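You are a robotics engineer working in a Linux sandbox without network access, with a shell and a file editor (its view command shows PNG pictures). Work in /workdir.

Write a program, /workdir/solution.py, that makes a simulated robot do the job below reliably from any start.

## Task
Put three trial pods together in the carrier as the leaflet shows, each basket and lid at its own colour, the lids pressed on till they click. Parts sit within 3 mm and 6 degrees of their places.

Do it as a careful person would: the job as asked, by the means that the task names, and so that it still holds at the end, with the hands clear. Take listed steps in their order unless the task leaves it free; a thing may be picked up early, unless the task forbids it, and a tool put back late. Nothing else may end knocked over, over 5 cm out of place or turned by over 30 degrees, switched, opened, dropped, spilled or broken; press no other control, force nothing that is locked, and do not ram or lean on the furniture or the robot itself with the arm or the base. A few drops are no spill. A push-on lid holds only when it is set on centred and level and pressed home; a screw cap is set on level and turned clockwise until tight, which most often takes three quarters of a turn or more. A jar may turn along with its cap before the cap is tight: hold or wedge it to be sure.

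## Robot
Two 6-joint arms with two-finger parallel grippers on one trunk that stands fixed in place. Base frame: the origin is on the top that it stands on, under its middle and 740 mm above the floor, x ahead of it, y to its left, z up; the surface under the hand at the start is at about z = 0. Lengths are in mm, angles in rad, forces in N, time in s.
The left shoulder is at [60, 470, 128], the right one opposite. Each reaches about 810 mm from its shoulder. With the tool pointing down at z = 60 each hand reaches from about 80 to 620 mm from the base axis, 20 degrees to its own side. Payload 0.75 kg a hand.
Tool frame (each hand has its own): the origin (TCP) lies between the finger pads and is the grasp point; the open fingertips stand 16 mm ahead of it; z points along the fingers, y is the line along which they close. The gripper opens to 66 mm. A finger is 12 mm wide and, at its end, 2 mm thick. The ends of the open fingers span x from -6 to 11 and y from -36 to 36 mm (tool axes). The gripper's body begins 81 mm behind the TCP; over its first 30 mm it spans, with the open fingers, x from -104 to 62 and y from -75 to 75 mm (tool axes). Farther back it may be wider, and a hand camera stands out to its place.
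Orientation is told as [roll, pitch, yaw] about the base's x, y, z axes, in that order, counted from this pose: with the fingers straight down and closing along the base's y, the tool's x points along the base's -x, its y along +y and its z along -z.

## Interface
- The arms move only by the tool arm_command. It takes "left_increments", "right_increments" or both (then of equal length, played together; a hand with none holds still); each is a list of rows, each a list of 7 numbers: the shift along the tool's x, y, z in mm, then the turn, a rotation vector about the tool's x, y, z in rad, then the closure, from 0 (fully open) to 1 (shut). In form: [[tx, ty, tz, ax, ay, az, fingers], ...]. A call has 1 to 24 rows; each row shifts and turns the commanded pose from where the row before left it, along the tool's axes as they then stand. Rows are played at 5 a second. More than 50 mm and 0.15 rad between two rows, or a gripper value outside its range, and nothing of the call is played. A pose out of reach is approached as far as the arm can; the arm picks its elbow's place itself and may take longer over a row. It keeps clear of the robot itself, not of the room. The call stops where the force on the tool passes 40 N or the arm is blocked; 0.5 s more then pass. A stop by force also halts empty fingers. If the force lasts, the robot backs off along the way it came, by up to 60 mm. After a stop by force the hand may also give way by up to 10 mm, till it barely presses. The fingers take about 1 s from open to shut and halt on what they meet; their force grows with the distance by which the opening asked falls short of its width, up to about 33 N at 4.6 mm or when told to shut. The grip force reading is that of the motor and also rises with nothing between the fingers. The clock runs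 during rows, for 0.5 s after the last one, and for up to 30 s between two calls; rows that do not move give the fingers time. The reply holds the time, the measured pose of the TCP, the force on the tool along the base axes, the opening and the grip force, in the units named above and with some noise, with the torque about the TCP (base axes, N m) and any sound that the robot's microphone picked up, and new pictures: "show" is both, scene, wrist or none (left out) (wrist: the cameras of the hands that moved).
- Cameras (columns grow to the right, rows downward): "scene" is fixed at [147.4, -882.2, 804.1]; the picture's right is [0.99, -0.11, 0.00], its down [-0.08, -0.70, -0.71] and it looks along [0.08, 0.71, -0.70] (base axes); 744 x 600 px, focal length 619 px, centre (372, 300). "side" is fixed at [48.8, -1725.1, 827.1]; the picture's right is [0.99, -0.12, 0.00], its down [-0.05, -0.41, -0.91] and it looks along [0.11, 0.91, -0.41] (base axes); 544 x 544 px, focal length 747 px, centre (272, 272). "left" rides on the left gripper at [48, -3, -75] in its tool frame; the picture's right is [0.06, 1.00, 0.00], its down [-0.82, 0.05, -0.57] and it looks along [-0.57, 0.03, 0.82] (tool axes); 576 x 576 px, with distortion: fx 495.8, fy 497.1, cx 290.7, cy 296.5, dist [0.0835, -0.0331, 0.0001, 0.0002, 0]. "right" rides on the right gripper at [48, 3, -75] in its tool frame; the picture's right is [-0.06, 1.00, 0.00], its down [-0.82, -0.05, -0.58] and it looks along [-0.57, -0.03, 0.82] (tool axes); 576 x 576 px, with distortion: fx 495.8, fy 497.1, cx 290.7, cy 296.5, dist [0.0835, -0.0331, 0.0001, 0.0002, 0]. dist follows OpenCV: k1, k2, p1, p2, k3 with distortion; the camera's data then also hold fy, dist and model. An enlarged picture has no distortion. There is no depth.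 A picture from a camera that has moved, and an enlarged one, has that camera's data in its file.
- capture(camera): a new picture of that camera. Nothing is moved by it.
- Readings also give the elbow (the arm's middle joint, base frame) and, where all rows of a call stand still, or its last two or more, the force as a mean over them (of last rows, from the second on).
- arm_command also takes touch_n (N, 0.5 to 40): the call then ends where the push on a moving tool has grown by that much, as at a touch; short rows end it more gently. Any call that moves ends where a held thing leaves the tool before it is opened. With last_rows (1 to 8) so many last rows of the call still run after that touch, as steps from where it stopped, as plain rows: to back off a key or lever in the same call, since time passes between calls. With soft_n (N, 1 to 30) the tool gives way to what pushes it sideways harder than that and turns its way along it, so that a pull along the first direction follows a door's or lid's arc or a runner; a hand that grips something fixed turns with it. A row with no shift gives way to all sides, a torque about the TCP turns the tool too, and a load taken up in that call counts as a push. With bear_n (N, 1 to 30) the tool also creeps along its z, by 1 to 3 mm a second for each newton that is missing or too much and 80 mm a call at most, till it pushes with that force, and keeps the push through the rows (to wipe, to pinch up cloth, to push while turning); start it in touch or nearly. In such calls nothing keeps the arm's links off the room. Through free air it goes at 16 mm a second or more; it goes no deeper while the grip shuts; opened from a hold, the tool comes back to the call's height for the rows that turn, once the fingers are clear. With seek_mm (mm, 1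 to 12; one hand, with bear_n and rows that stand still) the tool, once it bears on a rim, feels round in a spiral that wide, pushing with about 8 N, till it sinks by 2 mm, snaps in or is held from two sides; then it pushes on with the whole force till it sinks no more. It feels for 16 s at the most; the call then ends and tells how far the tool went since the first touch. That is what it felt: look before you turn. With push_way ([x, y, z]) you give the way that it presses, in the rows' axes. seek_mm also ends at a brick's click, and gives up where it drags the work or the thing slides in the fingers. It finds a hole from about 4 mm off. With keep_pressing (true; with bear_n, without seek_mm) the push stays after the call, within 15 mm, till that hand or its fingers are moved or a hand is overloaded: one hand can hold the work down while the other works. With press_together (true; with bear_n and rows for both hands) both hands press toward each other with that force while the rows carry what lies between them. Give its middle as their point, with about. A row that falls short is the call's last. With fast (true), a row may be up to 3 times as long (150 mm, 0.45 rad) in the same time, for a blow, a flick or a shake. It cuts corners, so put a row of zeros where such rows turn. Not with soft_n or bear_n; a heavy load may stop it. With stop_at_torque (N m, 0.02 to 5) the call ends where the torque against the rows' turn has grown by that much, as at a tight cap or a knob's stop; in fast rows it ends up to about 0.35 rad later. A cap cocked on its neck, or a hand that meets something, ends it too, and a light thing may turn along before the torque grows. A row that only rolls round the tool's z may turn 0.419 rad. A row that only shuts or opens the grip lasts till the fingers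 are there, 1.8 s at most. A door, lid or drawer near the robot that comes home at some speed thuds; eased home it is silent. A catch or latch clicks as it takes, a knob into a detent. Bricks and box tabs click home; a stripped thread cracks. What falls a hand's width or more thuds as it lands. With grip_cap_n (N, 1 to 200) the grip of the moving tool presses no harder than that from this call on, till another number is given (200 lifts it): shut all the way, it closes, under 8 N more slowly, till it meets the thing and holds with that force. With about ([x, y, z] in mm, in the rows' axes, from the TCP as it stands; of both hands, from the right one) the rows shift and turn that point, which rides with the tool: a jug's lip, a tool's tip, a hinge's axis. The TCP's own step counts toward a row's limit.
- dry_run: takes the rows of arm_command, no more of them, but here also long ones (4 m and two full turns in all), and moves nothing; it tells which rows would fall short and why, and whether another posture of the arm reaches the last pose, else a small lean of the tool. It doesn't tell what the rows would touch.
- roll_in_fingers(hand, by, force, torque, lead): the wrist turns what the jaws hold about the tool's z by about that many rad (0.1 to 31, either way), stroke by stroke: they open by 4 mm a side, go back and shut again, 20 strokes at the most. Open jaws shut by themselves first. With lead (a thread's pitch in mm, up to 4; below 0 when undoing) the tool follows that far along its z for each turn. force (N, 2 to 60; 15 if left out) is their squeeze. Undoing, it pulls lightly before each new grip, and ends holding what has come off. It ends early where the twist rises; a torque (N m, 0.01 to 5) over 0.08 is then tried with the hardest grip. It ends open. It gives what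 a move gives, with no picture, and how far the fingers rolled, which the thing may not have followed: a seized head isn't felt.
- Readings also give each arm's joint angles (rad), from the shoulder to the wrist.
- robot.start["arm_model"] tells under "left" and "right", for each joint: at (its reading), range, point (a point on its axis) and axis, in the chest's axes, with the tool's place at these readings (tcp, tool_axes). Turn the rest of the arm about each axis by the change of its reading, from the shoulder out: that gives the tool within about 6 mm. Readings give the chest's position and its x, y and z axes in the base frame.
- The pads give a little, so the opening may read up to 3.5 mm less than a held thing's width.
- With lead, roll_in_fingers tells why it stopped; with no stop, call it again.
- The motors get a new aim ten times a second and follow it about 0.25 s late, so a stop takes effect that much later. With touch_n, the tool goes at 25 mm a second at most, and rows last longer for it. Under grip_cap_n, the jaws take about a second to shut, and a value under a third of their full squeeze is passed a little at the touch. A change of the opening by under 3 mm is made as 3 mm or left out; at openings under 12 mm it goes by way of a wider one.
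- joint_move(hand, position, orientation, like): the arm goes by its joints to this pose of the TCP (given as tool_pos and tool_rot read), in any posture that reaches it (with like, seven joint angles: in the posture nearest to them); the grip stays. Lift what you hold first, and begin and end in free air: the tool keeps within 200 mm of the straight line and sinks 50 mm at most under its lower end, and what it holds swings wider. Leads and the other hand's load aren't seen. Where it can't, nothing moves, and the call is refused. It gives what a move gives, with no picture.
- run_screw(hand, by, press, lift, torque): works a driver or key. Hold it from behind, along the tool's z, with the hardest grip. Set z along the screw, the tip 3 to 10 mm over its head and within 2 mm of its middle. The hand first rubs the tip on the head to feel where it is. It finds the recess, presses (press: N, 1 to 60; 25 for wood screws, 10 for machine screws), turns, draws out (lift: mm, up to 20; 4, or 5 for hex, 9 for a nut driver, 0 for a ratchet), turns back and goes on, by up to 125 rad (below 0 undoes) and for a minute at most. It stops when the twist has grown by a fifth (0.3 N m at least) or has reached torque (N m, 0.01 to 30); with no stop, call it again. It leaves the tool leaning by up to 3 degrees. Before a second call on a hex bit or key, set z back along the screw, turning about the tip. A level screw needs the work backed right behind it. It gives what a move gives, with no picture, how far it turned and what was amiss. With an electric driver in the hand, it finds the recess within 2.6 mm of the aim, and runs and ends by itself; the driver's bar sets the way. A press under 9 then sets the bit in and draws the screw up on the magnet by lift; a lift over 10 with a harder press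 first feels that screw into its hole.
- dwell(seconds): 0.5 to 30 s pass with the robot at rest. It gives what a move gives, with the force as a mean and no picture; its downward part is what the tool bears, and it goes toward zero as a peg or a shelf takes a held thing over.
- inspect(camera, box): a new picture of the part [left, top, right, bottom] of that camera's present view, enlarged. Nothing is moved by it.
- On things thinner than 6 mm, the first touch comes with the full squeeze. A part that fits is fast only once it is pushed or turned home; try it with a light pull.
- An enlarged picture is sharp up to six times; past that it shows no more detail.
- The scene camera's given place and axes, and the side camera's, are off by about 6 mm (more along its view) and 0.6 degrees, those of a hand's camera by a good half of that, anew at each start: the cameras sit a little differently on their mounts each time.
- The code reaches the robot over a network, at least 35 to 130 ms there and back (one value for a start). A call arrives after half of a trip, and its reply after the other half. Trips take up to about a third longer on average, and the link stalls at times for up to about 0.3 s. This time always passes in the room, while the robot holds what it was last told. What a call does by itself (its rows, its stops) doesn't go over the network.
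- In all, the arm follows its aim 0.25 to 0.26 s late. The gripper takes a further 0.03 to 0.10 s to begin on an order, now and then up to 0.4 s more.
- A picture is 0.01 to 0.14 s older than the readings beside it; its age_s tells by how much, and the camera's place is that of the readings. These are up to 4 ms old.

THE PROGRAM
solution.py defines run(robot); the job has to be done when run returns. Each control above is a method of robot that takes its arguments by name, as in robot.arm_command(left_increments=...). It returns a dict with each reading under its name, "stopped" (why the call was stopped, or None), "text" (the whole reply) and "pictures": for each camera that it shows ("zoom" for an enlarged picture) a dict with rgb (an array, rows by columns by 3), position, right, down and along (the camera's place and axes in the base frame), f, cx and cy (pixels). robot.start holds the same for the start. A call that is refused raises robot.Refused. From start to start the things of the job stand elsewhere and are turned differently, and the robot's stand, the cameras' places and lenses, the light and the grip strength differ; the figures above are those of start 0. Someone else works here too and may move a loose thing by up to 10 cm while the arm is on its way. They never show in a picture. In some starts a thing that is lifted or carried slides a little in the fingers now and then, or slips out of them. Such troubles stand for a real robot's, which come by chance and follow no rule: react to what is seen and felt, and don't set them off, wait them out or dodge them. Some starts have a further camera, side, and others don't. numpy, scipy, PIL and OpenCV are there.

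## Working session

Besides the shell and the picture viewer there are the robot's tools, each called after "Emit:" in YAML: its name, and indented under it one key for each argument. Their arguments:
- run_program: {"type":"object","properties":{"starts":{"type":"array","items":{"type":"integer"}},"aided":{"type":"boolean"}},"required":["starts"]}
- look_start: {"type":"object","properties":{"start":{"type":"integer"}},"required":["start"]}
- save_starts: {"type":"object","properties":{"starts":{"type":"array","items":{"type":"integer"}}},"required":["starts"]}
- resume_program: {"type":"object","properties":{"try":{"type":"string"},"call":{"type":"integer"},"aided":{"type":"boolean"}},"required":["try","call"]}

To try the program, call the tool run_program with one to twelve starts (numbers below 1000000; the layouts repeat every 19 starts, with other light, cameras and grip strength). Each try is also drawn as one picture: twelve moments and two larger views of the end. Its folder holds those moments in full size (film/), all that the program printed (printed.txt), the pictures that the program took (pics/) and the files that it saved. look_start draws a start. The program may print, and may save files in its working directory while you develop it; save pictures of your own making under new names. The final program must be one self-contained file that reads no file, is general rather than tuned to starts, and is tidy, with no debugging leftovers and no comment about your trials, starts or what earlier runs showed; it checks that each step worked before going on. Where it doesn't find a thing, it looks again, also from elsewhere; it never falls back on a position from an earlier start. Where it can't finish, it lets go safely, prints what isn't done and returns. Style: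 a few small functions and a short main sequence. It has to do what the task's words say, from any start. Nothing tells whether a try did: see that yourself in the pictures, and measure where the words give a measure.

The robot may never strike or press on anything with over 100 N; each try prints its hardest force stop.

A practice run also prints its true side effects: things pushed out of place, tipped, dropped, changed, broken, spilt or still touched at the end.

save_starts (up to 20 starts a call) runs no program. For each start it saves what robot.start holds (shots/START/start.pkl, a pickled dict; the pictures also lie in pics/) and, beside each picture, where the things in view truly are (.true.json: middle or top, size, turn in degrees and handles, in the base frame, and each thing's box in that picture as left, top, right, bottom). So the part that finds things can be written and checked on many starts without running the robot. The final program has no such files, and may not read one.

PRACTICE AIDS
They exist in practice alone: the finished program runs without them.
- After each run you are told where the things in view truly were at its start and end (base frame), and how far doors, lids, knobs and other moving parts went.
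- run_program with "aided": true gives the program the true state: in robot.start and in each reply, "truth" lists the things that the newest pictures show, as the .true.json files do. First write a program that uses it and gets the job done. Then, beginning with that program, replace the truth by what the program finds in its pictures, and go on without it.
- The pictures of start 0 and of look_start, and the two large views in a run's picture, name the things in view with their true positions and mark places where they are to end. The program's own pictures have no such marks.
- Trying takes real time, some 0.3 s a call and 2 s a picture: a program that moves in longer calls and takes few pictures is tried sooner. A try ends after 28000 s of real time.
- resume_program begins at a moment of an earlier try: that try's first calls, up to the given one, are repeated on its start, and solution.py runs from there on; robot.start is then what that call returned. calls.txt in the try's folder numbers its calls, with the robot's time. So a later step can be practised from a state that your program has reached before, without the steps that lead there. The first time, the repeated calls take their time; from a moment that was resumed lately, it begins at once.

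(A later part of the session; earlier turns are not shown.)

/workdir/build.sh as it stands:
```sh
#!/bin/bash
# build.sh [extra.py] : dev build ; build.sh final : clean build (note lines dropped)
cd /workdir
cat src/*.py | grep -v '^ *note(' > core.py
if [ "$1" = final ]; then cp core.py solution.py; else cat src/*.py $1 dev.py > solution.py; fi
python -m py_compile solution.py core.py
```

```bash
cd /workdir && cat src/b_vis.py src/c_arm.py
```

```text
# ---------------------------------------------------------------- pictures

def ramp(value, zero, one):
    return np.clip((value - zero) / (one - zero), 0, 1).astype(np.float32)


def sample(image, pixels):
    return cv2.remap(image, pixels.astype(np.float32), None, cv2.INTER_LINEAR)


class View:
    """A hand camera's picture, with what is needed to tell where it was taken."""

    def __init__(self, arm, picture):
        self.arm, self.state, self.opening = arm, arm.state(), arm.read('gripper_width')
        self.focal = np.array([picture['f'], picture.get('fy', picture['f'])])
        self.centre = np.array([picture['cx'], picture['cy']]) - 0.5
        self.bend = picture.get('dist', (0, 0))
        rgb = picture['rgb'].astype(np.float32)
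        log = np.log(cv2.GaussianBlur(rgb, (0, 0), 1.2) + 4)
        self.green, cool = log[..., 1] - (log[..., 0] + log[..., 2]) / 2, log[..., 2] - log[..., 0]
        table = (abs(self.green - 0.195) < 0.075) & (abs(cool) < 0.25) & (log[..., 1] > 3.9)
        cast = float(np.median(cool[table])) if table.mean() > 0.03 else 0.0
        self.rgb, self.cool, self.light = rgb, cool - cast, rgb.mean(2)
        self.tint = rgb[..., 2] - rgb[..., 0] * np.float32(np.exp(cast))
        self.clear = np.ones_like(self.light)
        for side in (-1, 1):
            outline = self.pixels(carry(inv(arm.mount), finger(side, self.opening)))
            outline = cv2.convexHull(outline.astype(np.int32))
            cv2.fillPoly(self.clear, [outline], 0)
            cv2.polylines(self.clear, [outline], True, 0, 36)

    def pose(self):
        return self.arm.camera(self.state)

    def pixels(self, points):
        ray = points[..., :2] / np.maximum(points[..., 2:], 1)
        r2 = np.minimum((ray ** 2).sum(-1, keepdims=True), 1.2)
        return self.centre + self.focal * ray * (1 + self.bend[0] * r2 + self.bend[1] * r2 ** 2)

    def from_above(self, grid):
        """For each surface, how far the picture shows it at the points of a level grid."""
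        camera = self.pose()
        pixels = self.pixels(carry(inv(camera), grid))
        offset = grid - camera[:3, 3]
        seen = sample(self.clear, pixels) * (norm(offset[..., :2], axis=-1) < -1.7 * offset[..., 2])
        green, cool, light = (sample(channel, pixels) for channel in (self.green, self.cool, self.light))
        cold, plain = ramp(cool, 0.15, 0.35), ramp(abs(cool + 0.04), 0.35, 0.22)
        maps = dict(teal=cold * ramp(green, 0.02, 0.12), blue=cold * ramp(green, 0.1, 0),
                    brown=ramp(cool, -0.2, -0.35) * ramp(green, 0.12, 0.04), light=np.log(light + 4),
                    table=plain * ramp(green, 0.09, 0.13), grey=plain * ramp(green, 0.13, 0.09), seen=1)
        return {name: seen * share for name, share in maps.items()}


def level_grid(centre, half, step, z):
    span = np.arange(-half, half, step)
    return np.stack(np.meshgrid(centre[0] + span, centre[1] + span, [z], indexing='ij'), -1)[:, :, 0]


def likeness(kind, colour, ring):
    """How well the rings round each point of a view from above match such a part."""
    if kind == 'cup':
        rim = ring('light', 21, 25) - np.maximum(ring('light', 14, 19), ring('light', 27, 31))
        signs, spill = [ring('grey', 0, 24), ring('table', 27, 33) + 0.35, rim * 5], ring('grey', 26, 30)
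    elif kind == 'basket':
        collar = ring(colour, 20.5, 24)
        signs = [ring('brown', 0, 18), ring('brown', 0, 3.2), collar + 0.2, ring('table', 26, 32) + 0.35]
        spill = ring(colour, 25, 29) + 1 - collar
    elif kind == 'lid':
        signs = [ring(colour, 6, 20), ring(colour, 20, 27) + 0.25, 1.3 - ring(colour, 0, 3.2)]
        spill = ring(colour, 29, 34)
    else:
        hollow = ring('light', 23, 31) - ring('light', 15, 20)
        signs, spill = [ring(colour, 23, 32), ring('grey', 35, 42) + 0.4, hollow * 8], ring(colour, 34, 40)
    return np.minimum.reduce(signs) - 0.3 * spill


def candidates(view, kind, step=2):
    """Colours and tops of what may be parts of this kind, standing on the table."""
    camera, height = view.pose(), SHAPES[kind].height
    drop = camera[2, 3] - height
    grid = level_grid(camera[:2, 3] + 1.2 * drop * camera[:2, 2], 1.2 * drop, step, height)
    maps, radius = view.from_above(grid), step * np.hypot(*np.mgrid[-21:22, -21:22])

    @lru_cache(None)
    def share(name, inner, outer):
        kernel = ((radius >= inner) & (radius < outer)).astype(np.float32)
        return cv2.filter2D(maps[name], -1, kernel / kernel.sum(), borderType=cv2.BORDER_CONSTANT)

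    def ring(name, inner, outer):
        return share(name, inner, outer) / np.maximum(share('seen', inner, outer), 0.05)

    in_view = share('seen', 0, 28) > 0.6
    for colour in [None] if kind == 'cup' else COLOURS:
        score = cv2.GaussianBlur(likeness(kind, colour, ring) * in_view, (0, 0), 1)
        for point in grid[(score == maximum_filter(score, 19)) & (score > 0.4)]:
            yield colour, point


def edges(view, rim, colour, pose, reach):
    """Points of a rim, their pixels, the normals there, and the edge's strength at each half pixel along these."""
    radius, far, near, edge = rim
    angle = np.linspace(0, 2 * np.pi, 72 if radius > 5 else 18, endpoint=False)
    outward = np.c_[np.cos(angle), np.sin(angle), 0 * angle]
    points = outward * radius
    points[:, 2] = -np.where(outward @ inv(pose)[:3, 3] > radius, near, far)
    pixels = view.pixels(carry(pose, points))
    along = view.pixels(carry(pose, points + 0.01 * np.cross(UP, outward))) - pixels
    along /= norm(along, axis=1, keepdims=True)
    normals = np.c_[-along[:, 1], along[:, 0]]
    line = pixels[:, None] + np.arange(-reach - 4, reach + 4.1, 0.5)[:, None] * normals[:, None]
    image = dict(any=view.rgb, tint=view.tint, fade=view.tint).get(edge, view.light)
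    profile = sum(sample(image, line + aside * along[:, None]) for aside in (-1.5, 0, 1.5)) / 3
    rise = 2 * gaussian_filter1d(profile, 2, axis=1, order=1)
    if edge == 'line':
        strength = -8 * gaussian_filter1d(profile, 3, order=2)
    elif edge == 'any':
        strength = norm(rise, axis=2)
    else:
        strength = rise if edge == 'brighten' or (edge == 'tint') != (colour == 'brown') else -rise
    return points, pixels, normals, (strength * (sample(view.clear, line) > 0.99))[:, 8:-8]


def peaks(strength):
    """Where each row has its likeliest peak, in pixels from its middle, and whether that is a clear one."""
    steps = (np.arange(strength.shape[1]) - strength.shape[1] // 2) / 2
    best = (strength * np.exp(-0.5 * (steps / steps[-1]) ** 2))[:, 1:-1].argmax(1) + 1
    before, peak, after = (strength[np.arange(len(best)), best + k] for k in (-1, 0, 1))
    offset = steps[best] + 0.25 * np.clip((before - after) / np.minimum(before - 2 * peak + after, -1e-6), -2, 2)
    return offset, (peak > 1.5) & (1.05 * peak >= np.maximum(before, after))


def measure(view, kind, colour, guess, doubt, squeeze=0.0):
    """A part's pose in the camera frame and the share of its rims that agree with it.

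    The doubt is that of the guess: three shifts and two tilts. The edges first vote on many poses within it.
    """
    shape, x = SHAPES[kind], np.zeros(5)
    scale, oval = view.focal[0] / norm(guess[:3, 3]), np.diag([1 + squeeze / 2, 1 - squeeze, 1, 1])

    def posed(x):
        return guess @ frame(x[:3], (*x[3:], 0))

    def trace(reach):
        return map(np.concatenate, zip(*(edges(view, rim, colour, posed(x) @ oval, reach) for rim in shape.rims)))

    def misfit(x):
        return ((view.pixels(carry(posed(x) @ oval, points)) - pixels) * normals).sum(1)

    reach = int(3 * max(doubt) * scale) + 1
    points, pixels, normals, strength = trace(reach)
    support = maximum_filter(np.tanh(strength / 4), (1, 3 + 2 * int(scale)))
    bins = np.clip(2 * (reach + TRIALS @ slopes(misfit, x, doubt)[1].T) + 0.5, 0, 4 * reach).astype(int)
    x = TRIALS[(support[np.arange(len(points)), bins].sum(1) - norm(TRIALS, axis=1) ** 2).argmax()] * doubt
    for reach in (int(3 + 1.5 * scale), int(3 + scale / 2), 2):
        points, pixels, normals, strength = trace(reach)
        in_view, (offset, clear) = strength[:, 2 * reach] != 0, peaks(strength)
        points, pixels, normals = (a[clear & in_view] for a in (points, pixels + offset[:, None] * normals, normals))
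        if len(points) < 25:
            return guess, 0.0
        x = fit(misfit, 3 * np.array(doubt), reach / 4, x)
    return posed(x), (abs(misfit(x)) < 0.5 + 0.16 * scale).sum() / max(in_view.sum(), 80)


def fingertips(views):
    """Pixels of the four corners of the open fingertips: what stays dark in all the views."""
    bright = np.percentile([cv2.GaussianBlur(view.light, (0, 0), 0.7) for view in views], 75, axis=0)
    corners = []
    for inward, left, rim in ((1, 0, np.s_[170:, :40]), (-1, 340, np.s_[170:, -40:])):
        patch = bright[120:330, left:left + 236]
        dark, light = np.percentile(patch, [15, 70])
        labels = cv2.connectedComponents((patch < dark + 0.35 * (light - dark)).astype(np.uint8))[1]
        blob = np.argwhere(labels == np.bincount(labels[rim].ravel())[1:].argmax() + 1)[:, ::-1] + (left, 120)
        for way in ((inward, -1.5), (inward, 0.05)):
            corners.append(blob[blob @ way >= (blob @ way).max() - 0.6].mean(0))
    return np.array(corners)


# ---------------------------------------------------------------- arms

class Arm:
    """One arm, steered by where its tool truly is rather than by where the motors read it."""

    # Likely size of the joints' zero errors, the tool's offset and the camera's turn on its mount.
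    DOUBT = np.array([0.01, 0.01, 0, 0.01, 0.04, 0.04, 0.04, 8, 5, 2, 0.006, 0.006, 0.006]) + 1e-9

    def __init__(self, robot, side):
        self.robot, self.side, self.reply = robot, side, robot.start
        self.model = robot.start['arm_model'][side]
        self.chest = np.array(robot.start['chest position'])
        self.shoulder = self.chest + self.model['point'][1]
        self.error, self.closure, self.clicks = np.zeros(len(self.DOUBT)), 0.0, 0
        picture, camera = robot.start['pictures'][side], np.eye(4)
        camera[:3] = np.transpose([picture[key] for key in ('right', 'down', 'along', 'position')])
        self.mount = inv(self.reading()) @ frame(*split(camera))

    def read(self, name):
        return self.reply[f'{self.side}_{name}']

    def reading(self):
        return frame(self.read('tool_pos'), Rotation.from_euler('xyz', self.read('tool_rot')).as_rotvec()) @ DOWN

    def state(self):
        """The tool's pose as read, and how it shifts and turns with each joint's error and with its own offset."""
        reading, effects = self.reading(), []
        chain = inv(reading) @ frame(self.chest)
        angles = np.subtract(self.read('joint angles'), self.model['at'])
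        for axis, point, angle in zip(np.array(self.model['axis']), np.array(self.model['point']), angles):
            turn = chain[:3, :3] @ axis
            effects.append([*np.cross(carry(chain, point), turn), *turn])
            chain = chain @ frame(point, axis * angle) @ frame(-point)
        return reading, np.vstack([effects, np.eye(3, 6)])

    def tool(self, state=None, error=None):
        reading, effects = state or self.state()
        return reading @ frame(*((self.error if error is None else error)[:10] @ effects).reshape(2, 3))

    def camera(self, state, error=None):
        error = self.error if error is None else error
        return self.tool(state, error) @ self.mount @ frame(turn=error[10:])

    def find_mount(self, views):
        """Corrects the camera's place on the hand by where it sees the fingertips."""
        tips, corners = [(x, y * OPENING / 2, TIP) for y in (-1, 1) for x in (5, -5)], fingertips(views)
        shift = fit(lambda x: (views[0].pixels(carry(inv(frame(x) @ self.mount), tips)) - corners).ravel(),
                    (4, 4, 4), 5, rounds=8)
        self.mount = frame(shift) @ self.mount

    def outward(self, point):
        return np.arctan2(*(np.asarray(point)[:2] - self.shoulder[:2])[::-1])

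    def around(self, swing, radius, z, lean):
        """A pose at this radius from the shoulder, swung from straight ahead toward the other arm."""
        yaw = -np.sign(self.shoulder[1]) * swing
        return pointing((*(self.shoulder[:2] + radius * np.array([np.cos(yaw), np.sin(yaw)])), z), yaw, lean)

    def reaches(self, pose):
        return norm(carry(pose, (0, 0, -WRIST)) - self.shoulder) < REACH

    def rows(self, poses):
        """Rows that lead through these true poses."""
        skew = inv(self.tool()) @ self.reading()
        poses = [self.reading()] + [pose @ skew for pose in poses]
        return [[*np.concatenate(split(inv(a) @ b)).tolist(), self.closure] for a, b in zip(poses, poses[1:])]

    def allows(self, poses):
        return 'every row is in reach' in self.robot.dry_run(**{self.side + '_increments': self.rows(poses)})['text']

    def play(self, rows, **options):
        self.reply = self.robot.arm_command(**{self.side + '_increments': rows}, show='none', **options)
        self.clicks += any(sound in str(self.reply.get('heard')) for sound in ('snap', 'click'))
        return self.reply

    def step(self, poses, rest=3):
        if self.play(self.rows(poses) + [[0] * 6 + [self.closure]] * rest)['stopped']:
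            raise Trouble(f"the {self.side} arm stopped: {self.reply['stopped']}")

    def move(self, goal):
        """Goes straight to the goal, making up for the arm's sag on the way."""
        for _ in range(12):
            poses = between(self.tool(), goal)
            self.step(poses[:6])
            if len(poses) <= 6 and norm(self.tool()[:3, 3] - goal[:3, 3]) < 12:
                return
        raise Trouble(f'the {self.side} arm does not get to {goal[:3, 3].round()}')

    def approach(self, goal, way=UP, within=0.7):
        """Comes to the goal from the given side, advancing only while on line; returns how far short it ends.

        The joints stick, so the steps get shorter toward the end and errors are undone bit by bit.
        It ends early at a touch: where the push grows beyond the friction felt on the way.
        """
        friction, expected = max(2, self.read('ft_force')[2]), -np.inf
        for tries in range(30):
            pose, push = self.tool(), self.read('ft_force')[2]
            left = (pose - goal)[:3, 3] @ way
            aside = (pose - goal)[:3, 3] - left * way
            on_line = norm(aside) < within * (1 + tries / 15) + 0.1 * max(left, 0)
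            if left < expected:
                friction = max(friction, push)
            if left < 0.7 and on_line or push > friction + 3.5:
                break
            advance = max(0.55 * left, min(left, 3), 0) if on_line else 0
            turn = split(inv(pose) @ goal)[1]
            self.step(between(pose, frame(-advance * way - 0.7 * aside) @ pose @ frame(turn=0.7 * turn), 12))
            expected = left - 0.85 * advance if advance > 2 else -np.inf
        note('   approach', tries, 'left', round(left, 1), aside, 'push', push, friction)
        return left

    def grip(self, opening):
        self.closure = 1 - opening / OPENING
        self.play([[0] * 6 + [self.closure]] * 3, grip_cap_n=GRIP)

    def look(self):
        return View(self, self.robot.capture(camera=self.side)['pictures'][self.side])
```

```bash
cd /workdir && cat src/d_world.py
```

```text
# ---------------------------------------------------------------- the bench

Sighting = namedtuple('Sighting', 'arm state pose kind level quality')


def located(sighting, error=None):
    """Where the line of sight to a part's top meets its level, the part's pose, and its distance from the camera."""
    camera = sighting.arm.camera(sighting.state, error)
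    pose = camera @ sighting.pose
    ray = (pose - camera)[:3, 3]
    return camera[:3, 3] + ray * (sighting.level - camera[2, 3]) / ray[2], pose, norm(ray)


def sight(view, kind, colour, top, doubt=(4, 4, 3, 0.02, 0.02)):
    """A sighting of such a part with its top at about this point, or None."""
    pose, quality = measure(view, kind, colour, inv(view.pose()) @ frame(top), doubt)
    sighting = Sighting(view.arm, view.state, pose, kind, top[2], quality)
    _, pose, distance = located(sighting)
    if quality > (0.45 if kind == 'socket' else 0.65) and abs(pose[2, 3] - top[2]) < 2 * doubt[2] + 0.015 * distance:
        return sighting


def discover(view, doubt=(4, 4, 5, 0.02, 0.02)):
    """The colour and a sighting of each part that the view shows standing on the table."""
    found = ((colour, sight(view, kind, colour, top, doubt)) for kind in SHAPES for colour, top in candidates(view, kind))
    return [(colour, sighting) for colour, sighting in found if sighting]


def apart(a, b):
    return norm((a - b)[:2])


class Part:
    """A part or a socket, with the sightings of it since it was last moved."""

    def __init__(self, kind, colour):
        self.kind, self.colour, self.shape = kind, colour, SHAPES[kind]
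        self.place, self.sightings, self.off_centre = None, [], np.zeros(3)

    def __str__(self):
        return f'{self.colour or "empty"} {self.kind}'

    def top(self, arm=None):
        """The middle of its top, going by the closest look, and by one of this arm's if there is any."""
        if not self.sightings:
            return self.place
        return located(min(self.sightings, key=lambda s: (s.arm is not arm, norm(s.pose[:3, 3]))))[0]

    def seat(self, part, arm=None):
        """Where that part's top belongs when it sits on this one."""
        return np.array([*(self.top(arm) - self.off_centre)[:2], part.shape.seat])


class Bench:
    """All that is known of the things on the table."""

    def __init__(self, robot):
        self.arms = [Arm(robot, side) for side in ('right', 'left')]
        self.parts, self.groups, self.leaflet, self.missed = [], [], None, np.zeros(3)
        self.pods = {colour: [] for colour in COLOURS}

    def calibrate(self):
        """Finds the arms' errors that make all sightings of a thing agree, upright and at its level."""
        groups = [group for group in self.groups if group]

        def misfit(x):
            errors, out = dict(zip(self.arms, x.reshape(2, -1))), []
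            for group in groups:
                tops, poses, ranges = map(np.array, zip(*(located(s, errors[s.arm]) for s in group)))
                noise = (0.15 + 0.0012 * ranges) * (2.5 if group[0].kind == 'socket' else 1)
                scatter = tops - np.average(tops, 0, noise ** -2)
                out.append(np.c_[scatter[:, :2], (poses[:, 2, 3] - tops[:, 2]) / 3, poses[:, :2, 2] * 20] / noise[:, None])
            return np.concatenate(out).ravel()

        x = np.concatenate([arm.error for arm in self.arms])
        for scale in (2,) if x.any() else (30, 10, 4, 2, 2):
            x = fit(misfit, np.tile(Arm.DOUBT, 2), scale, x, rounds=1)
        for arm, error in zip(self.arms, x.reshape(2, -1)):
            arm.error = error

    def gather(self, found, gap=8):
        """Takes like sightings within the gap for one part; of unlike ones that overlap, the better counts."""
        for colour, sighting in sorted(found, key=lambda f: ((f[0], f[1].kind) == ('brown', 'basket'), -f[1].quality)):
            top = located(sighting)[0]
            near = [part for part in self.parts if apart(part.top(), top) < 45]
            if not near:
                near = [Part(sighting.kind, colour)]
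                self.parts += near
                self.moved(near[0], top)
            if (near[0].kind, near[0].colour) == (sighting.kind, colour) and norm(near[0].top() - top) < gap:
                near[0].sightings.append(sighting)

    def learn(self, views):
        """Makes a first map from views of the whole table, which also tell each arm's errors."""
        found = [find for view in views for find in discover(view, (4, 4, 12, 0.02, 0.02))]
        for gap in (45, 8):
            self.parts, self.groups = [], []
            self.gather(found, gap)
            self.calibrate()
        self.find_leaflet(views)

    def loose(self, kind, colour):
        """The known parts that would serve for this place in a pod, from right to left."""
        built = sum(self.pods.values(), [])
        return sorted((part for part in self.parts if part.kind == kind and part.colour in (colour, None)
                       and part not in built), key=lambda part: part.top()[1])

    def lose(self, part, arm, how):
        """Forgets a part that this arm has missed, and returns the trouble to be raised."""
        self.parts.remove(part)
        self.missed = arm.tool()[:3, 3]
        return Trouble(f'the {part} {how}')

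    def clicks(self):
        return sum(arm.clicks for arm in self.arms)

    def moved(self, part, top):
        part.place, part.sightings = top, []
        self.groups.append(part.sightings)

    def check(self, view, part):
        """Looks for a part about where it should be, notes what was seen, and returns its pose or None."""
        top = part.top(view.arm)
        sighting = sight(view, part.kind, part.colour, top) or sight(view, part.kind, part.colour, top, (6, 6, 7, 0.2, 0.2))
        if sighting is None:
            return None
        place, pose, _ = located(sighting)
        if abs(pose[2, 3] - top[2]) > 4 and part.kind != 'socket' or norm(pose[:2, 2]) > 0.1:
            self.moved(part, pose[:3, 3])
        else:
            if apart(place, top) > 4:
                self.moved(part, place)
            part.sightings.append(sighting)
            self.calibrate()
        return pose

    def find_leaflet(self, views, step=5):
        """Finds the middle of the leaflet's front edge: it hides the table, which shows on three sides of it."""
        grid = level_grid((500, 0), 600, step, 0)
        maps = [view.from_above(grid) for view in views]
        table, seen = (np.max([m[name] for m in maps], 0) for name in ('table', 'seen'))
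        best, (x, y) = 1.5, step * np.mgrid[-55:56, -55:56]
        for yaw in np.arange(-0.6, 0.6, 0.02):
            deep, aside = x * np.cos(yaw) + y * np.sin(yaw), abs(y * np.cos(yaw) - x * np.sin(yaw))
            zones = ((seen - 3 * table, (deep > 0) & (deep < 100) & (aside < 210)),
                     (table, (deep > -20) & (deep <= 0) & (aside < 210)),
                     (table, (deep > 0) & (deep < 60) & (aside >= 210) & (aside < 240)))
            score = sum(cv2.filter2D(sign, -1, zone / zone.sum()) for sign, zone in zones) * (grid[..., 0] > 250)
            if score.max() > best:
                best, self.leaflet = score.max(), frame(grid.reshape(-1, 3)[score.argmax()], (0, 0, yaw))

    def clearance(self, points, but=()):
        """About how near these points come to the leaflet, the carrier or any other part."""
        gaps = [100]
        if self.leaflet is not None:
            deep, aside, z = carry(inv(self.leaflet), points).T
            gaps.append(np.maximum.reduce([abs(aside) - 210, 0.45 * z - 0.89 * deep, z - 265]).min())
        for part in self.parts:
            x, y, z = (points - part.top()).T
            if part.kind == 'socket':
                gaps.append(np.maximum.reduce([abs(x + 12) - 65, abs(y) - 55, points[:, 2] - 8]).min())
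            if part not in but:
                gaps.append(np.maximum(np.hypot(x, y) - part.shape.radius, z).min())
        return min(gaps)
```

```bash
cd /workdir && cat src/e_task.py; cat dev.py
```

```text
# ---------------------------------------------------------------- planning and travel

SURVEY = [(swing, 200, 260, -0.35) for swing in (0.1, 0.6, 1.1, 1.55)] + \
         [(swing, 400, 280, 0.0) for swing in (1.4, 1.05, 0.7, 0.35, 0.0)]
PARK = (0.0, 250, 260, 0.0)
LEANS = (0.0, 0.2, 0.35, 0.5, 0.65, -0.25, -0.5)
HEADROOM = 100
Grasp = namedtuple('Grasp', 'arm lean yaw_from yaw_to')


def grip_pose(part, top, yaw, lean):
    """The tool's pose when it holds the part with its top at that point."""
    return pointing(top - part.shape.grip * UP, yaw, lean) @ frame((0, 0, part.shape.bite - TIP))


def aloft(part, top, yaw, lean):
    """The tool's pose straight above, at which the part hangs clear of all else."""
    return grip_pose(part, np.array([*top[:2], HEADROOM + part.shape.height]), yaw, lean)


def travel(bench, arm, goal):
    """Rises above the parts and goes to the goal, by a bend toward the shoulder if the leaflet is in the way."""
    if arm.tool()[2, 3] < HEADROOM + TIP - 10:
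        arm.move(raised(arm.tool(), HEADROOM + TIP + 10 - arm.tool()[2, 3]))
    start, routes = arm.tool(), []
    middle = start @ frame(*(0.5 * x for x in split(inv(start) @ goal)))
    radius = middle[:3, 3] - (*arm.shoulder[:2], middle[2, 3])
    for bend in (0, 50, 100, 150):
        via = frame(-bend * radius / norm(radius)) @ middle
        points = np.vstack([carry(pose, HULL) for pose in between(start, via) + between(via, goal)])
        routes.append((min(bench.clearance(points, bench.parts), 25) - 0.03 * bend, [via, goal] if bend else [goal]))
    for pose in max(routes, key=lambda route: route[0])[1]:
        arm.move(pose)


def make_way(bench, arm=None):
    """Parks all arms but this one."""
    for other in bench.arms:
        if other is not arm and norm(other.tool()[:3, 3] - other.around(*PARK)[:3, 3]) > 30:
            travel(bench, other, other.around(*PARK))


def yaws(bench, arm, part, top, lean, but):
    """(cost, yaw) for the ways in which this arm reaches the part with its top there, best first."""
    ways = []
    for turn in np.linspace(-1.5, 1.5, 11):
        yaw = arm.outward(top) + turn
        if arm.reaches(aloft(part, top, yaw, lean)):
            gap = bench.clearance(carry(grip_pose(part, top, yaw, lean), HULL), but)
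            ways.append((abs(turn) * (1 + 4 * abs(lean)) + 0.03 * max(20 - gap, 0) ** 2, yaw))
    return sorted(ways)


def plan(bench, part, target):
    """The handiest grasp with which one arm can bring the part's top to the target, or None."""
    ends, options = (part.top(), target), []
    but = [other for other in bench.parts if min(apart(other.top(), end) for end in ends) < 20]
    for arm, lean in product(bench.arms, LEANS):
        here, there = (yaws(bench, arm, part, end, lean, but) for end in ends)
        options += [(3 * abs(lean) + a[0] + b[0], Grasp(arm, lean, a[1], b[1])) for a, b in product(here[:5], there[:3])]

    @lru_cache(None)
    def allowed(arm, end, yaw, lean):
        make_way(bench, arm)
        return arm.allows([pose(part, ends[end], yaw, lean) for pose in (aloft, grip_pose)])

    for cost, grasp in sorted(options, key=lambda option: option[0]):
        if allowed(grasp.arm, 0, grasp.yaw_from, grasp.lean) and allowed(grasp.arm, 1, grasp.yaw_to, grasp.lean):
            note('plan', part, part.top(), '->', target, grasp.arm.side, 'lean', grasp.lean, 'turns', np.array([grasp.yaw_from - grasp.arm.outward(part.top()), grasp.yaw_to - grasp.arm.outward(target)]), 'cost', round(cost, 1), 'dry', allowed.cache_info().misses)
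            return grasp


def free_spot(bench, part):
    """Where the part's top will be on a clear place of the table that both arms reach well."""
    ring = 45 * np.array([(np.cos(a), np.sin(a), 0) for a in np.arange(0, 6.2, 0.4)])
    spots = level_grid((280, 0), 180, 20, 0).reshape(-1, 3)
    return min(spots, key=lambda spot: max(norm(spot - arm.shoulder) for arm in bench.arms) + 2 * max(180 - spot[0], 0)
               + 10 * max(30 - bench.clearance(spot + ring, [part]), 0)) + part.shape.height * UP


# ---------------------------------------------------------------- looking

def survey(bench):
    """Looks over the whole table with both hands."""
    views = []
    for arm in bench.arms:
        make_way(bench, arm)
        for station in SURVEY:
            arm.move(arm.around(*station))
            views.append(arm.look())
        arm.find_mount(views[-len(SURVEY):])
    bench.learn(views)
    note('survey', [(str(p), p.top()[:2].round().tolist()) for p in bench.parts], bench.leaflet is not None and split(bench.leaflet))


def find(bench, kind, colour):
    """The loose parts of this kind and colour; looks for any that is missing, first where one was last missed."""
    wanted = sum(len(pod) < 2 for pod in bench.pods.values()) if kind == 'cup' else 1
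    stations = [(arm, arm.around(*station)) for arm, station in product(bench.arms, SURVEY)]
    for arm, pose in sorted(stations, key=lambda s: apart(carry(s[1], (-60, 0, 250)), bench.missed)):
        if len(bench.loose(kind, colour)) >= wanted:
            break
        make_way(bench, arm)
        travel(bench, arm, pose)
        bench.gather(discover(arm.look()))
        note('  search', arm.side, pose[:2, 3], [(str(p), p.top()) for p in bench.loose(kind, colour)])
    if not bench.loose(kind, colour):
        raise Lost(f'no {kind} is to be found for the {colour} pod')
    return bench.loose(kind, colour)


def examine(bench, arm, part, yaw, lean, back=70):
    """A close look at the part from that far behind its grip: its pose, or None if it is not there."""
    arm.move(grip_pose(part, part.top(arm), yaw, lean) @ frame((0, 0, -back)))
    pose = bench.check(arm.look(), part)
    note('  look', part, back, pose is not None and (part.top(arm), pose[2, 3].round(1), np.degrees(pose[:2, 2]), part.sightings and round(part.sightings[-1].quality, 2)))
    return pose


def in_hand(bench, arm, part, expected):
    """The pose of the held part in the tool frame."""
    view = arm.look()
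    camera = inv(arm.tool()) @ view.pose()
    (pose, quality) = max((measure(view, part.kind, part.colour, inv(camera) @ expected, doubt, part.shape.squeeze)
                           for doubt in ((1.5, 1, 1.5, 0.02, 0.03), (4, 1.5, 4, 0.04, 0.2))), key=lambda found: found[1])
    note('  held', split(inv(expected) @ camera @ pose)[0], np.degrees(split(inv(expected) @ camera @ pose)[1]), round(quality, 2), view.opening)
    if quality < 0.5:
        raise bench.lose(part, arm, 'is not seen in the hand')
    return camera @ pose


# ---------------------------------------------------------------- handling

def holds(arm, part):
    return arm.closure == 1 and abs(arm.read('gripper_width') + 2.5 - 2 * part.shape.radius) < 5


def take(bench, part, grasp):
    arm, lean, yaw, _ = grasp
    travel(bench, arm, aloft(part, part.top(arm), yaw, lean))
    for back in (70, 30):
        if examine(bench, arm, part, yaw, lean, back) is None:
            raise bench.lose(part, arm, 'is not where it was')
    goal = grip_pose(part, part.top(arm), yaw, lean)
    if arm.approach(goal, -goal[:3, 2], 1.2) > 2.5:
        raise Trouble(f'the fingers do not get round the {part}')
    arm.grip(0)
    note('  grip', arm.read('gripper_width'))
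    if not holds(arm, part):
        raise Trouble(f'the {part} is not between the fingers')
    arm.move(aloft(part, part.top(arm), yaw, lean))


def put(bench, part, grasp, target):
    """Lines the held part up over what it goes on, lowers it till it rests, lets go and looks at it."""
    arm, lean, _, yaw = grasp
    held = inv(grip_pose(part, np.zeros(3), 0, lean))
    below = max([0] + [other.top()[2] for other in bench.parts if other is not part and apart(other.top(), target) < 20])

    def goal(level):
        return frame((*target[:2], level), (0, 0, yaw)) @ inv(held)

    for _ in range(3):
        travel(bench, arm, aloft(part, target, yaw, lean))
        for foot, within in ((below + 8, 1.2), (min(below, SHAPES['cup'].seat) + 2, 0.6)):
            held = in_hand(bench, arm, part, held)
            arm.approach(goal(foot + part.shape.height), within=within)
        if arm.approach(goal(target[2] + (-2 if part.kind == 'lid' else 1)), within=2) < 4.5:
            break
    arm.step([raised(arm.tool(), 1.5 * max(arm.read('ft_force')[2], 0))])
    arm.grip(OPENING)
    bench.moved(part, target)
    arm.move(raised(arm.tool(), 35))
    pose = examine(bench, arm, part, yaw, lean)
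    if pose is None:
        raise bench.lose(part, arm, 'does not stand where it was put')
    return pose


def press(bench, lid, grasp):
    """Presses on the lid's middle with the fingertips, harder and harder, till it clicks."""
    arm, lean, _, yaw = grasp
    arm.grip(24)
    goal = pointing(lid.top(arm) + 2 * UP, yaw, lean) @ frame((5 * np.sign(lean), 0, -TIP))
    arm.approach(goal, within=1)
    way = arm.tool()[:3, :3].T @ pointing((0, 0, 0), arm.outward(lid.top(arm)), -0.3)[:3, 2]
    clicks = arm.clicks
    for force in (10, 17, 23, 29):
        arm.play([[0] * 6 + [arm.closure]] * 15, bear_n=force, push_way=way.tolist())
        note('  press', force, (arm.tool() - goal)[:3, 3], arm.read('mean force'), arm.reply.get('heard'), arm.reply['stopped'])
        if arm.clicks > clicks:
            break
    arm.move(raised(goal, 35))
    arm.grip(OPENING)
    examine(bench, arm, lid, yaw, lean)


def choose(bench, parts, base):
    """One of the parts and a grasp that brings it to the base; if no one arm reaches both, it is first moved closer."""
    for part in parts:
        grasp = plan(bench, part, base.seat(part))
        if grasp:
            return part, grasp
    for part in parts:
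        spot = free_spot(bench, part)
        grasp = plan(bench, part, spot)
        if grasp:
            take(bench, part, grasp)
            put(bench, part, grasp, spot)
            return part, plan(bench, part, base.seat(part))
    raise Lost(f'the {parts[0]} is out of reach')


def bring(bench, part, grasp, base):
    """Seats the part on the base, which the same arm has seen from close by."""
    arm, lean, _, yaw = grasp
    if not any(s.arm is arm and norm(s.pose[:3, 3]) < 220 for s in base.sightings):
        travel(bench, arm, aloft(part, base.top(arm), yaw, lean))
        examine(bench, arm, base, yaw, lean, 90 if base.kind == 'socket' else 70)
    take(bench, part, grasp)
    pose = put(bench, part, grasp, base.seat(part, arm))
    off = part.top(arm) - base.seat(part, arm)
    note('  off', off)
    if norm(off) > 3.5 or norm(pose[:2, 2]) > 0.05:
        raise Trouble(f'the {part} is not seated')
    if part.kind == 'basket':
        part.off_centre = off


def add(bench, kind, colour):
    """Adds the next part to the pod of this colour."""
    pod, clicks = bench.pods[colour], bench.clicks()
    if not pod:
        pod += find(bench, 'socket', colour)[:1]
    for _ in range(4):
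        try:
            part, grasp = choose(bench, find(bench, kind, colour), pod[-1])
            bring(bench, part, grasp, pod[-1])
            if kind == 'lid' and bench.clicks() == clicks:
                press(bench, part, grasp)
            if kind == 'lid' and bench.clicks() == clicks:
                raise Trouble(f'the {part} does not click')
            pod.append(part)
            return
        except Trouble as trouble:
            print(f'{trouble}; trying again')
            for arm in bench.arms:
                if arm.closure:
                    arm.grip(OPENING)
    raise Lost(f'the {kind} of the {colour} pod is not in place')


def run(robot):
    bench = Bench(robot)
    survey(bench)
    colours = list(COLOURS)
    for kind, colour in product(('cup', 'basket', 'lid'), COLOURS):
        try:
            if colour in colours:
                add(bench, kind, colour)
        except Lost as reason:
            print(f'Not done: {reason}')
            colours.remove(colour)
    make_way(bench)
    print('All three pods are together.' if len(colours) == 3 else 'Not all done.')




# ---- development wrapper
import pickle as _pickle, time as _time, traceback as _tb
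np.set_printoptions(precision=1, suppress=True, linewidth=200)
class _Spy:
    def __init__(s, robot): s.r=robot; s.start=robot.start; s.Refused=robot.Refused; s.log=[]
    def __getattr__(s, name):
        def call(**k):
            try: r=getattr(s.r,name)(**k)
            except s.r.Refused as e:
                s.log.append((name,k,str(e))); raise
            s.log.append((name,k,r)); return r
        return call
_run=_main=run
_N=[]; _T=[]; LIMIT=5
def note(*a):
    import re
    s=re.sub(r'np.float64|array','',' '.join(map(str,a))); _N.append(f'{len(SPY.log) if not getattr(SPY.r,"offline",0)==1 else SPY.r.i:4d} '+s)
    if getattr(SPY.r,'offline',0)==1: print(_N[-1][:300])
_print=print
def print(*a):
    if getattr(SPY.r,'offline',0)!=1: _N.append(f'{len(SPY.log):4d} ## '+' '.join(map(str,a)))
    _print(*a)
    _T.append(a)
    if len(_T)==LIMIT: raise RuntimeError('enough')
class _P(_pickle.Pickler):
    def persistent_id(s,o):
        if isinstance(o,type) and o.__name__ in ('Bench','Arm','Part','Sighting','Shape'): return o.__name__
        if isinstance(o,_Spy): return 'SPY'
        if isinstance(o,dict) and 'pictures' in o and 'clock' in o: return 'START'
class _U(_pickle.Unpickler):
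    def persistent_load(s,n): return SPY.start if n=='START' else globals()[n]
_add=add
def add(bench,kind,colour):
    if len(bench.pods[colour])>['socket','cup','basket','lid'].index(kind): return
    if getattr(SPY.r,'offline',0)!=1: _P(open(f'ck_{len(SPY.log)}.pkl','wb')).dump(bench); note('ck',kind,colour,'dry',sum(n=='dry_run' for n,k,r in SPY.log))
    _add(bench,kind,colour)
def load(f):
    b=_U(open(f,'rb')).load()
    for p in b.parts: p.shape=SHAPES[p.kind]
    return b
if 'RESUME' in globals():
    _Bench=Bench
    def _run(robot):
        bench=load(RESUME)
        if 'prelude' in globals(): prelude(bench)
        g=globals(); g['survey']=lambda b:None; g['Bench']=lambda r:bench
        _ck=_P.persistent_id; _main(robot)
def run(robot):
    spy=_Spy(robot); globals()['SPY']=spy
    try: _run(spy)
    except Exception: _print(_tb.format_exc()[-600:])
    finally:
        def pack(r):
            if isinstance(r,dict) and r.get('pictures'):
                r=dict(r); r['pictures']={c:{**p,'rgb':None} for c,p in r['pictures'].items()}
            return r
        if getattr(robot,'offline',0)!=1:
            open('notes.txt','w').write('\n'.join(_N)+'\n')
            _pickle.dump(dict(start=pack(robot.start),log=[(n,k,pack(r)) for n,k,r in spy.log]),open('log.pkl','wb'))
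```

View /workdir/start0/pics/000_scene.png

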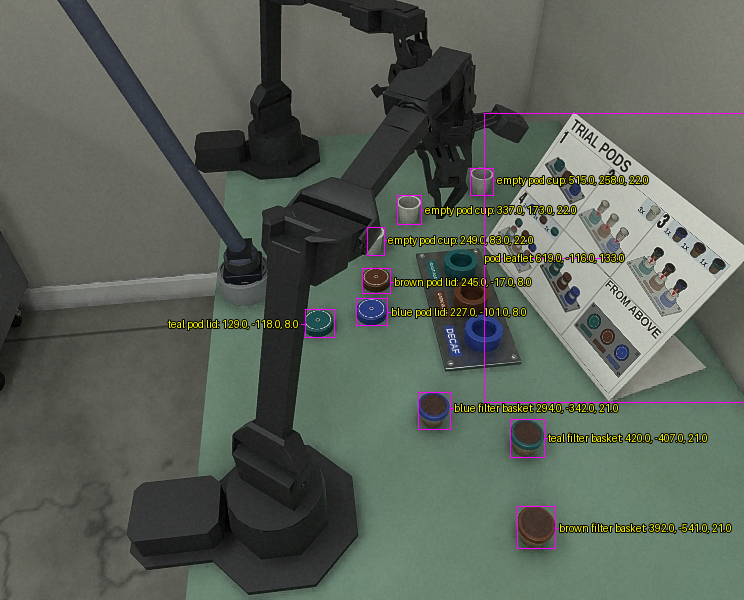

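```bash
cd /workdir && ./build.sh final && ls runs | tail -20 && ls tmp | head -50 && cat scan.py && cat t9.py && cat replay.py
```

```text
017_start0
017_start1
017_start2
018_start3
018_start4
018_start5
018_start6
018_start7
018_start8
019_start10
019_start11
019_start12
019_start13
019_start14
019_start15
019_start16
019_start17
019_start18
019_start3
019_start9
a.png
b.png
ba_in.pkl
ba_out.pkl
c.png
held.pkl
recs.pkl
import sys,re,pickle,numpy as np
np.set_printoptions(precision=1, suppress=True, linewidth=220)
num=lambda s:[float(x) for x in re.findall(r'-?\d+\.\d*',s)]
offs={'cup':[],'basket':[],'lid':[]}; presses=[]
for run in sys.argv[1:]:
    L=open(run+'/notes.txt').read().splitlines(); out=[]; kind=None; nheld=0; last=None
    for l in L:
        w=l.split()
        if len(w)<2: continue
        if w[1]=='plan':
            kind=w[3]; nheld=0; c=float(re.search(r'cost (\S+)',l)[1])
            if c>4: out.append(l[:170])
        if w[1]=='held':
            v=num(l); nheld+=1
            if max(map(abs,v[:3]))>(3.5 if nheld==1 else 1.2) or max(map(abs,v[3:5]))>2 or v[6]<0.68 or nheld==3: out.append(f'{kind} #{nheld} '+l[:100])
        if w[1]=='approach' and int(w[2])>13: out.append(l)
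        if w[1]=='off': offs[kind].append(num(l)[:2])
        if w[1]=='press':
            if 'snap' in l: presses.append(int(w[2]))
        if w[1]=='##' and 'All three' not in l: out.append(l[:150])
    D=pickle.load(open(run+'/log.pkl','rb')); F=0; seen={}
    for i,(n,k,r) in enumerate(D['log'],1):
        if not isinstance(r,dict): out.append(f'{i} REFUSED {n} {r[:200]}'); continue
        if r.get('stopped') or r.get('heard') not in (None,'snap'): out.append(f"{i} {r.get('heard')} {r.get('stopped')}")
        if r.get('heard')=='snap' and 'bear_n' not in k: presses.append(0)
        if n=='arm_command' and 'bear_n' not in k:
            f=max(np.linalg.norm(r[s+'_ft_force']) for s in('left','right'))
            if f>14: out.append(f"{i} force {r['left_ft_force']} {r['right_ft_force']}")
        for t in r.get('truth',[]):
            if t['tilt']>5 and abs(seen.get(t['name'],0)-t['tilt'])>3: out.append(f"{i} tilt {t['name']} {t['centre']} {t['tilt']}"); seen[t['name']]=t['tilt']
    print(run,len(D['log'])); [print('    ',o) for o in out[:25]]
for k,v in offs.items():
    if v: print(k,'off pct',np.percentile(np.linalg.norm(v,axis=1),[50,90,100]))
print('snap at',np.unique(presses,return_counts=True))
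import sys
from replay import *
import core as C
run=sys.argv[1]; want=list(map(int,sys.argv[2:]))
f=Fake(run); ims=[]
for i in want:
    n,k,r=f.log[i-1]
    p=list(r['pictures'].values())[0]; im=cv2.imread(p['file']); ims.append(im)
    print(i,k,[(t['name'][-9:],t['centre'],t['tilt']) for t in r.get('truth',[]) if np.hypot(*(t['centre'][:2]-np.array(p['position'])[:2]))<130])
cv2.imwrite('tmp/a.png',montage(ims,min(3,len(ims)),576*min(3,len(ims))))
import pickle,cv2,numpy as np
from mont import montage
np.set_printoptions(precision=2, suppress=True, linewidth=200)
def unpack(r,run,i):
    if isinstance(r,dict) and r.get('pictures'):
        r=dict(r); r['pictures']={c:{**p,'rgb':cv2.imread(p['file'])[...,::-1].copy()} for c,p in r['pictures'].items()}
    return r
class End(BaseException): pass
class Fake:
    offline=1
    class Refused(Exception): pass
    def __init__(s,run):
        D=pickle.load(open(run+'/log.pkl','rb')); s.run=run
        for c,p in D['start']['pictures'].items(): p['file']=f'{run}/pics/000_{c}.png'
        s.start=unpack(D['start'],run,0); s.log=D['log']; s.i=0
        import glob,os
        fs=[f for f in sorted(glob.glob(run+'/pics/*.png'),key=lambda f:int(os.path.basename(f).split('_')[0])) if not os.path.basename(f).startswith('000')]
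        for n,k,r in s.log:
            if isinstance(r,dict):
                for c,p in (r.get('pictures') or {}).items(): p['file']=fs.pop(0); assert c in p['file'] or c=='zoom'
    def __getattr__(s,name):
        def call(**k):
            if name=='dry_run' and (s.i>=len(s.log) or s.log[s.i][0]!=name): return dict(text='every row is in reach')
            while s.i<len(s.log) and s.log[s.i][0]=='dry_run' and name!='dry_run': s.i+=1
            if s.i>=len(s.log) or s.log[s.i][0]!=name: raise End(f'diverged at {s.i} {name}')
            s.i+=1; r=s.log[s.i-1][2]
            if isinstance(r,str): raise s.Refused(r)
            return unpack(r,s.run,s.i)
        return call
def views(run,C,bench=None):
    """all captures of a run as (index, View), with arms set to the last reply"""
    f=Fake(run); b=bench or C.Bench(f); A={a.side:a for a in b.arms}
    for i,(n,k,r) in enumerate(f.log):
        if n=='arm_command' and not isinstance(r,str):
            for h in A:
                if h+'_increments' in k: A[h].reply=r
        if n=='capture' and k['camera'] in A:
            p=unpack(r,run,i+1)['pictures'][k['camera']]; v=C.View(A[k['camera']],p); v.rgb=p['rgb']; v.i=i; yield v
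def draw(C,im,v,kind,M,col=(0,255,255)):
    a=np.linspace(0,6.283,48,endpoint=False); d=np.c_[np.cos(a),np.sin(a),0*a]
    for r,t,b,e in C.SHAPES[kind].rims:
        P=d*r; P[:,2]=np.where(d@np.linalg.inv(M)[:3,3]>r,b,t)
        for u in v.pixels(C.carry(M,P)): cv2.circle(im,tuple((u*16).astype(int)),14,col,-1,cv2.LINE_AA,4)
```

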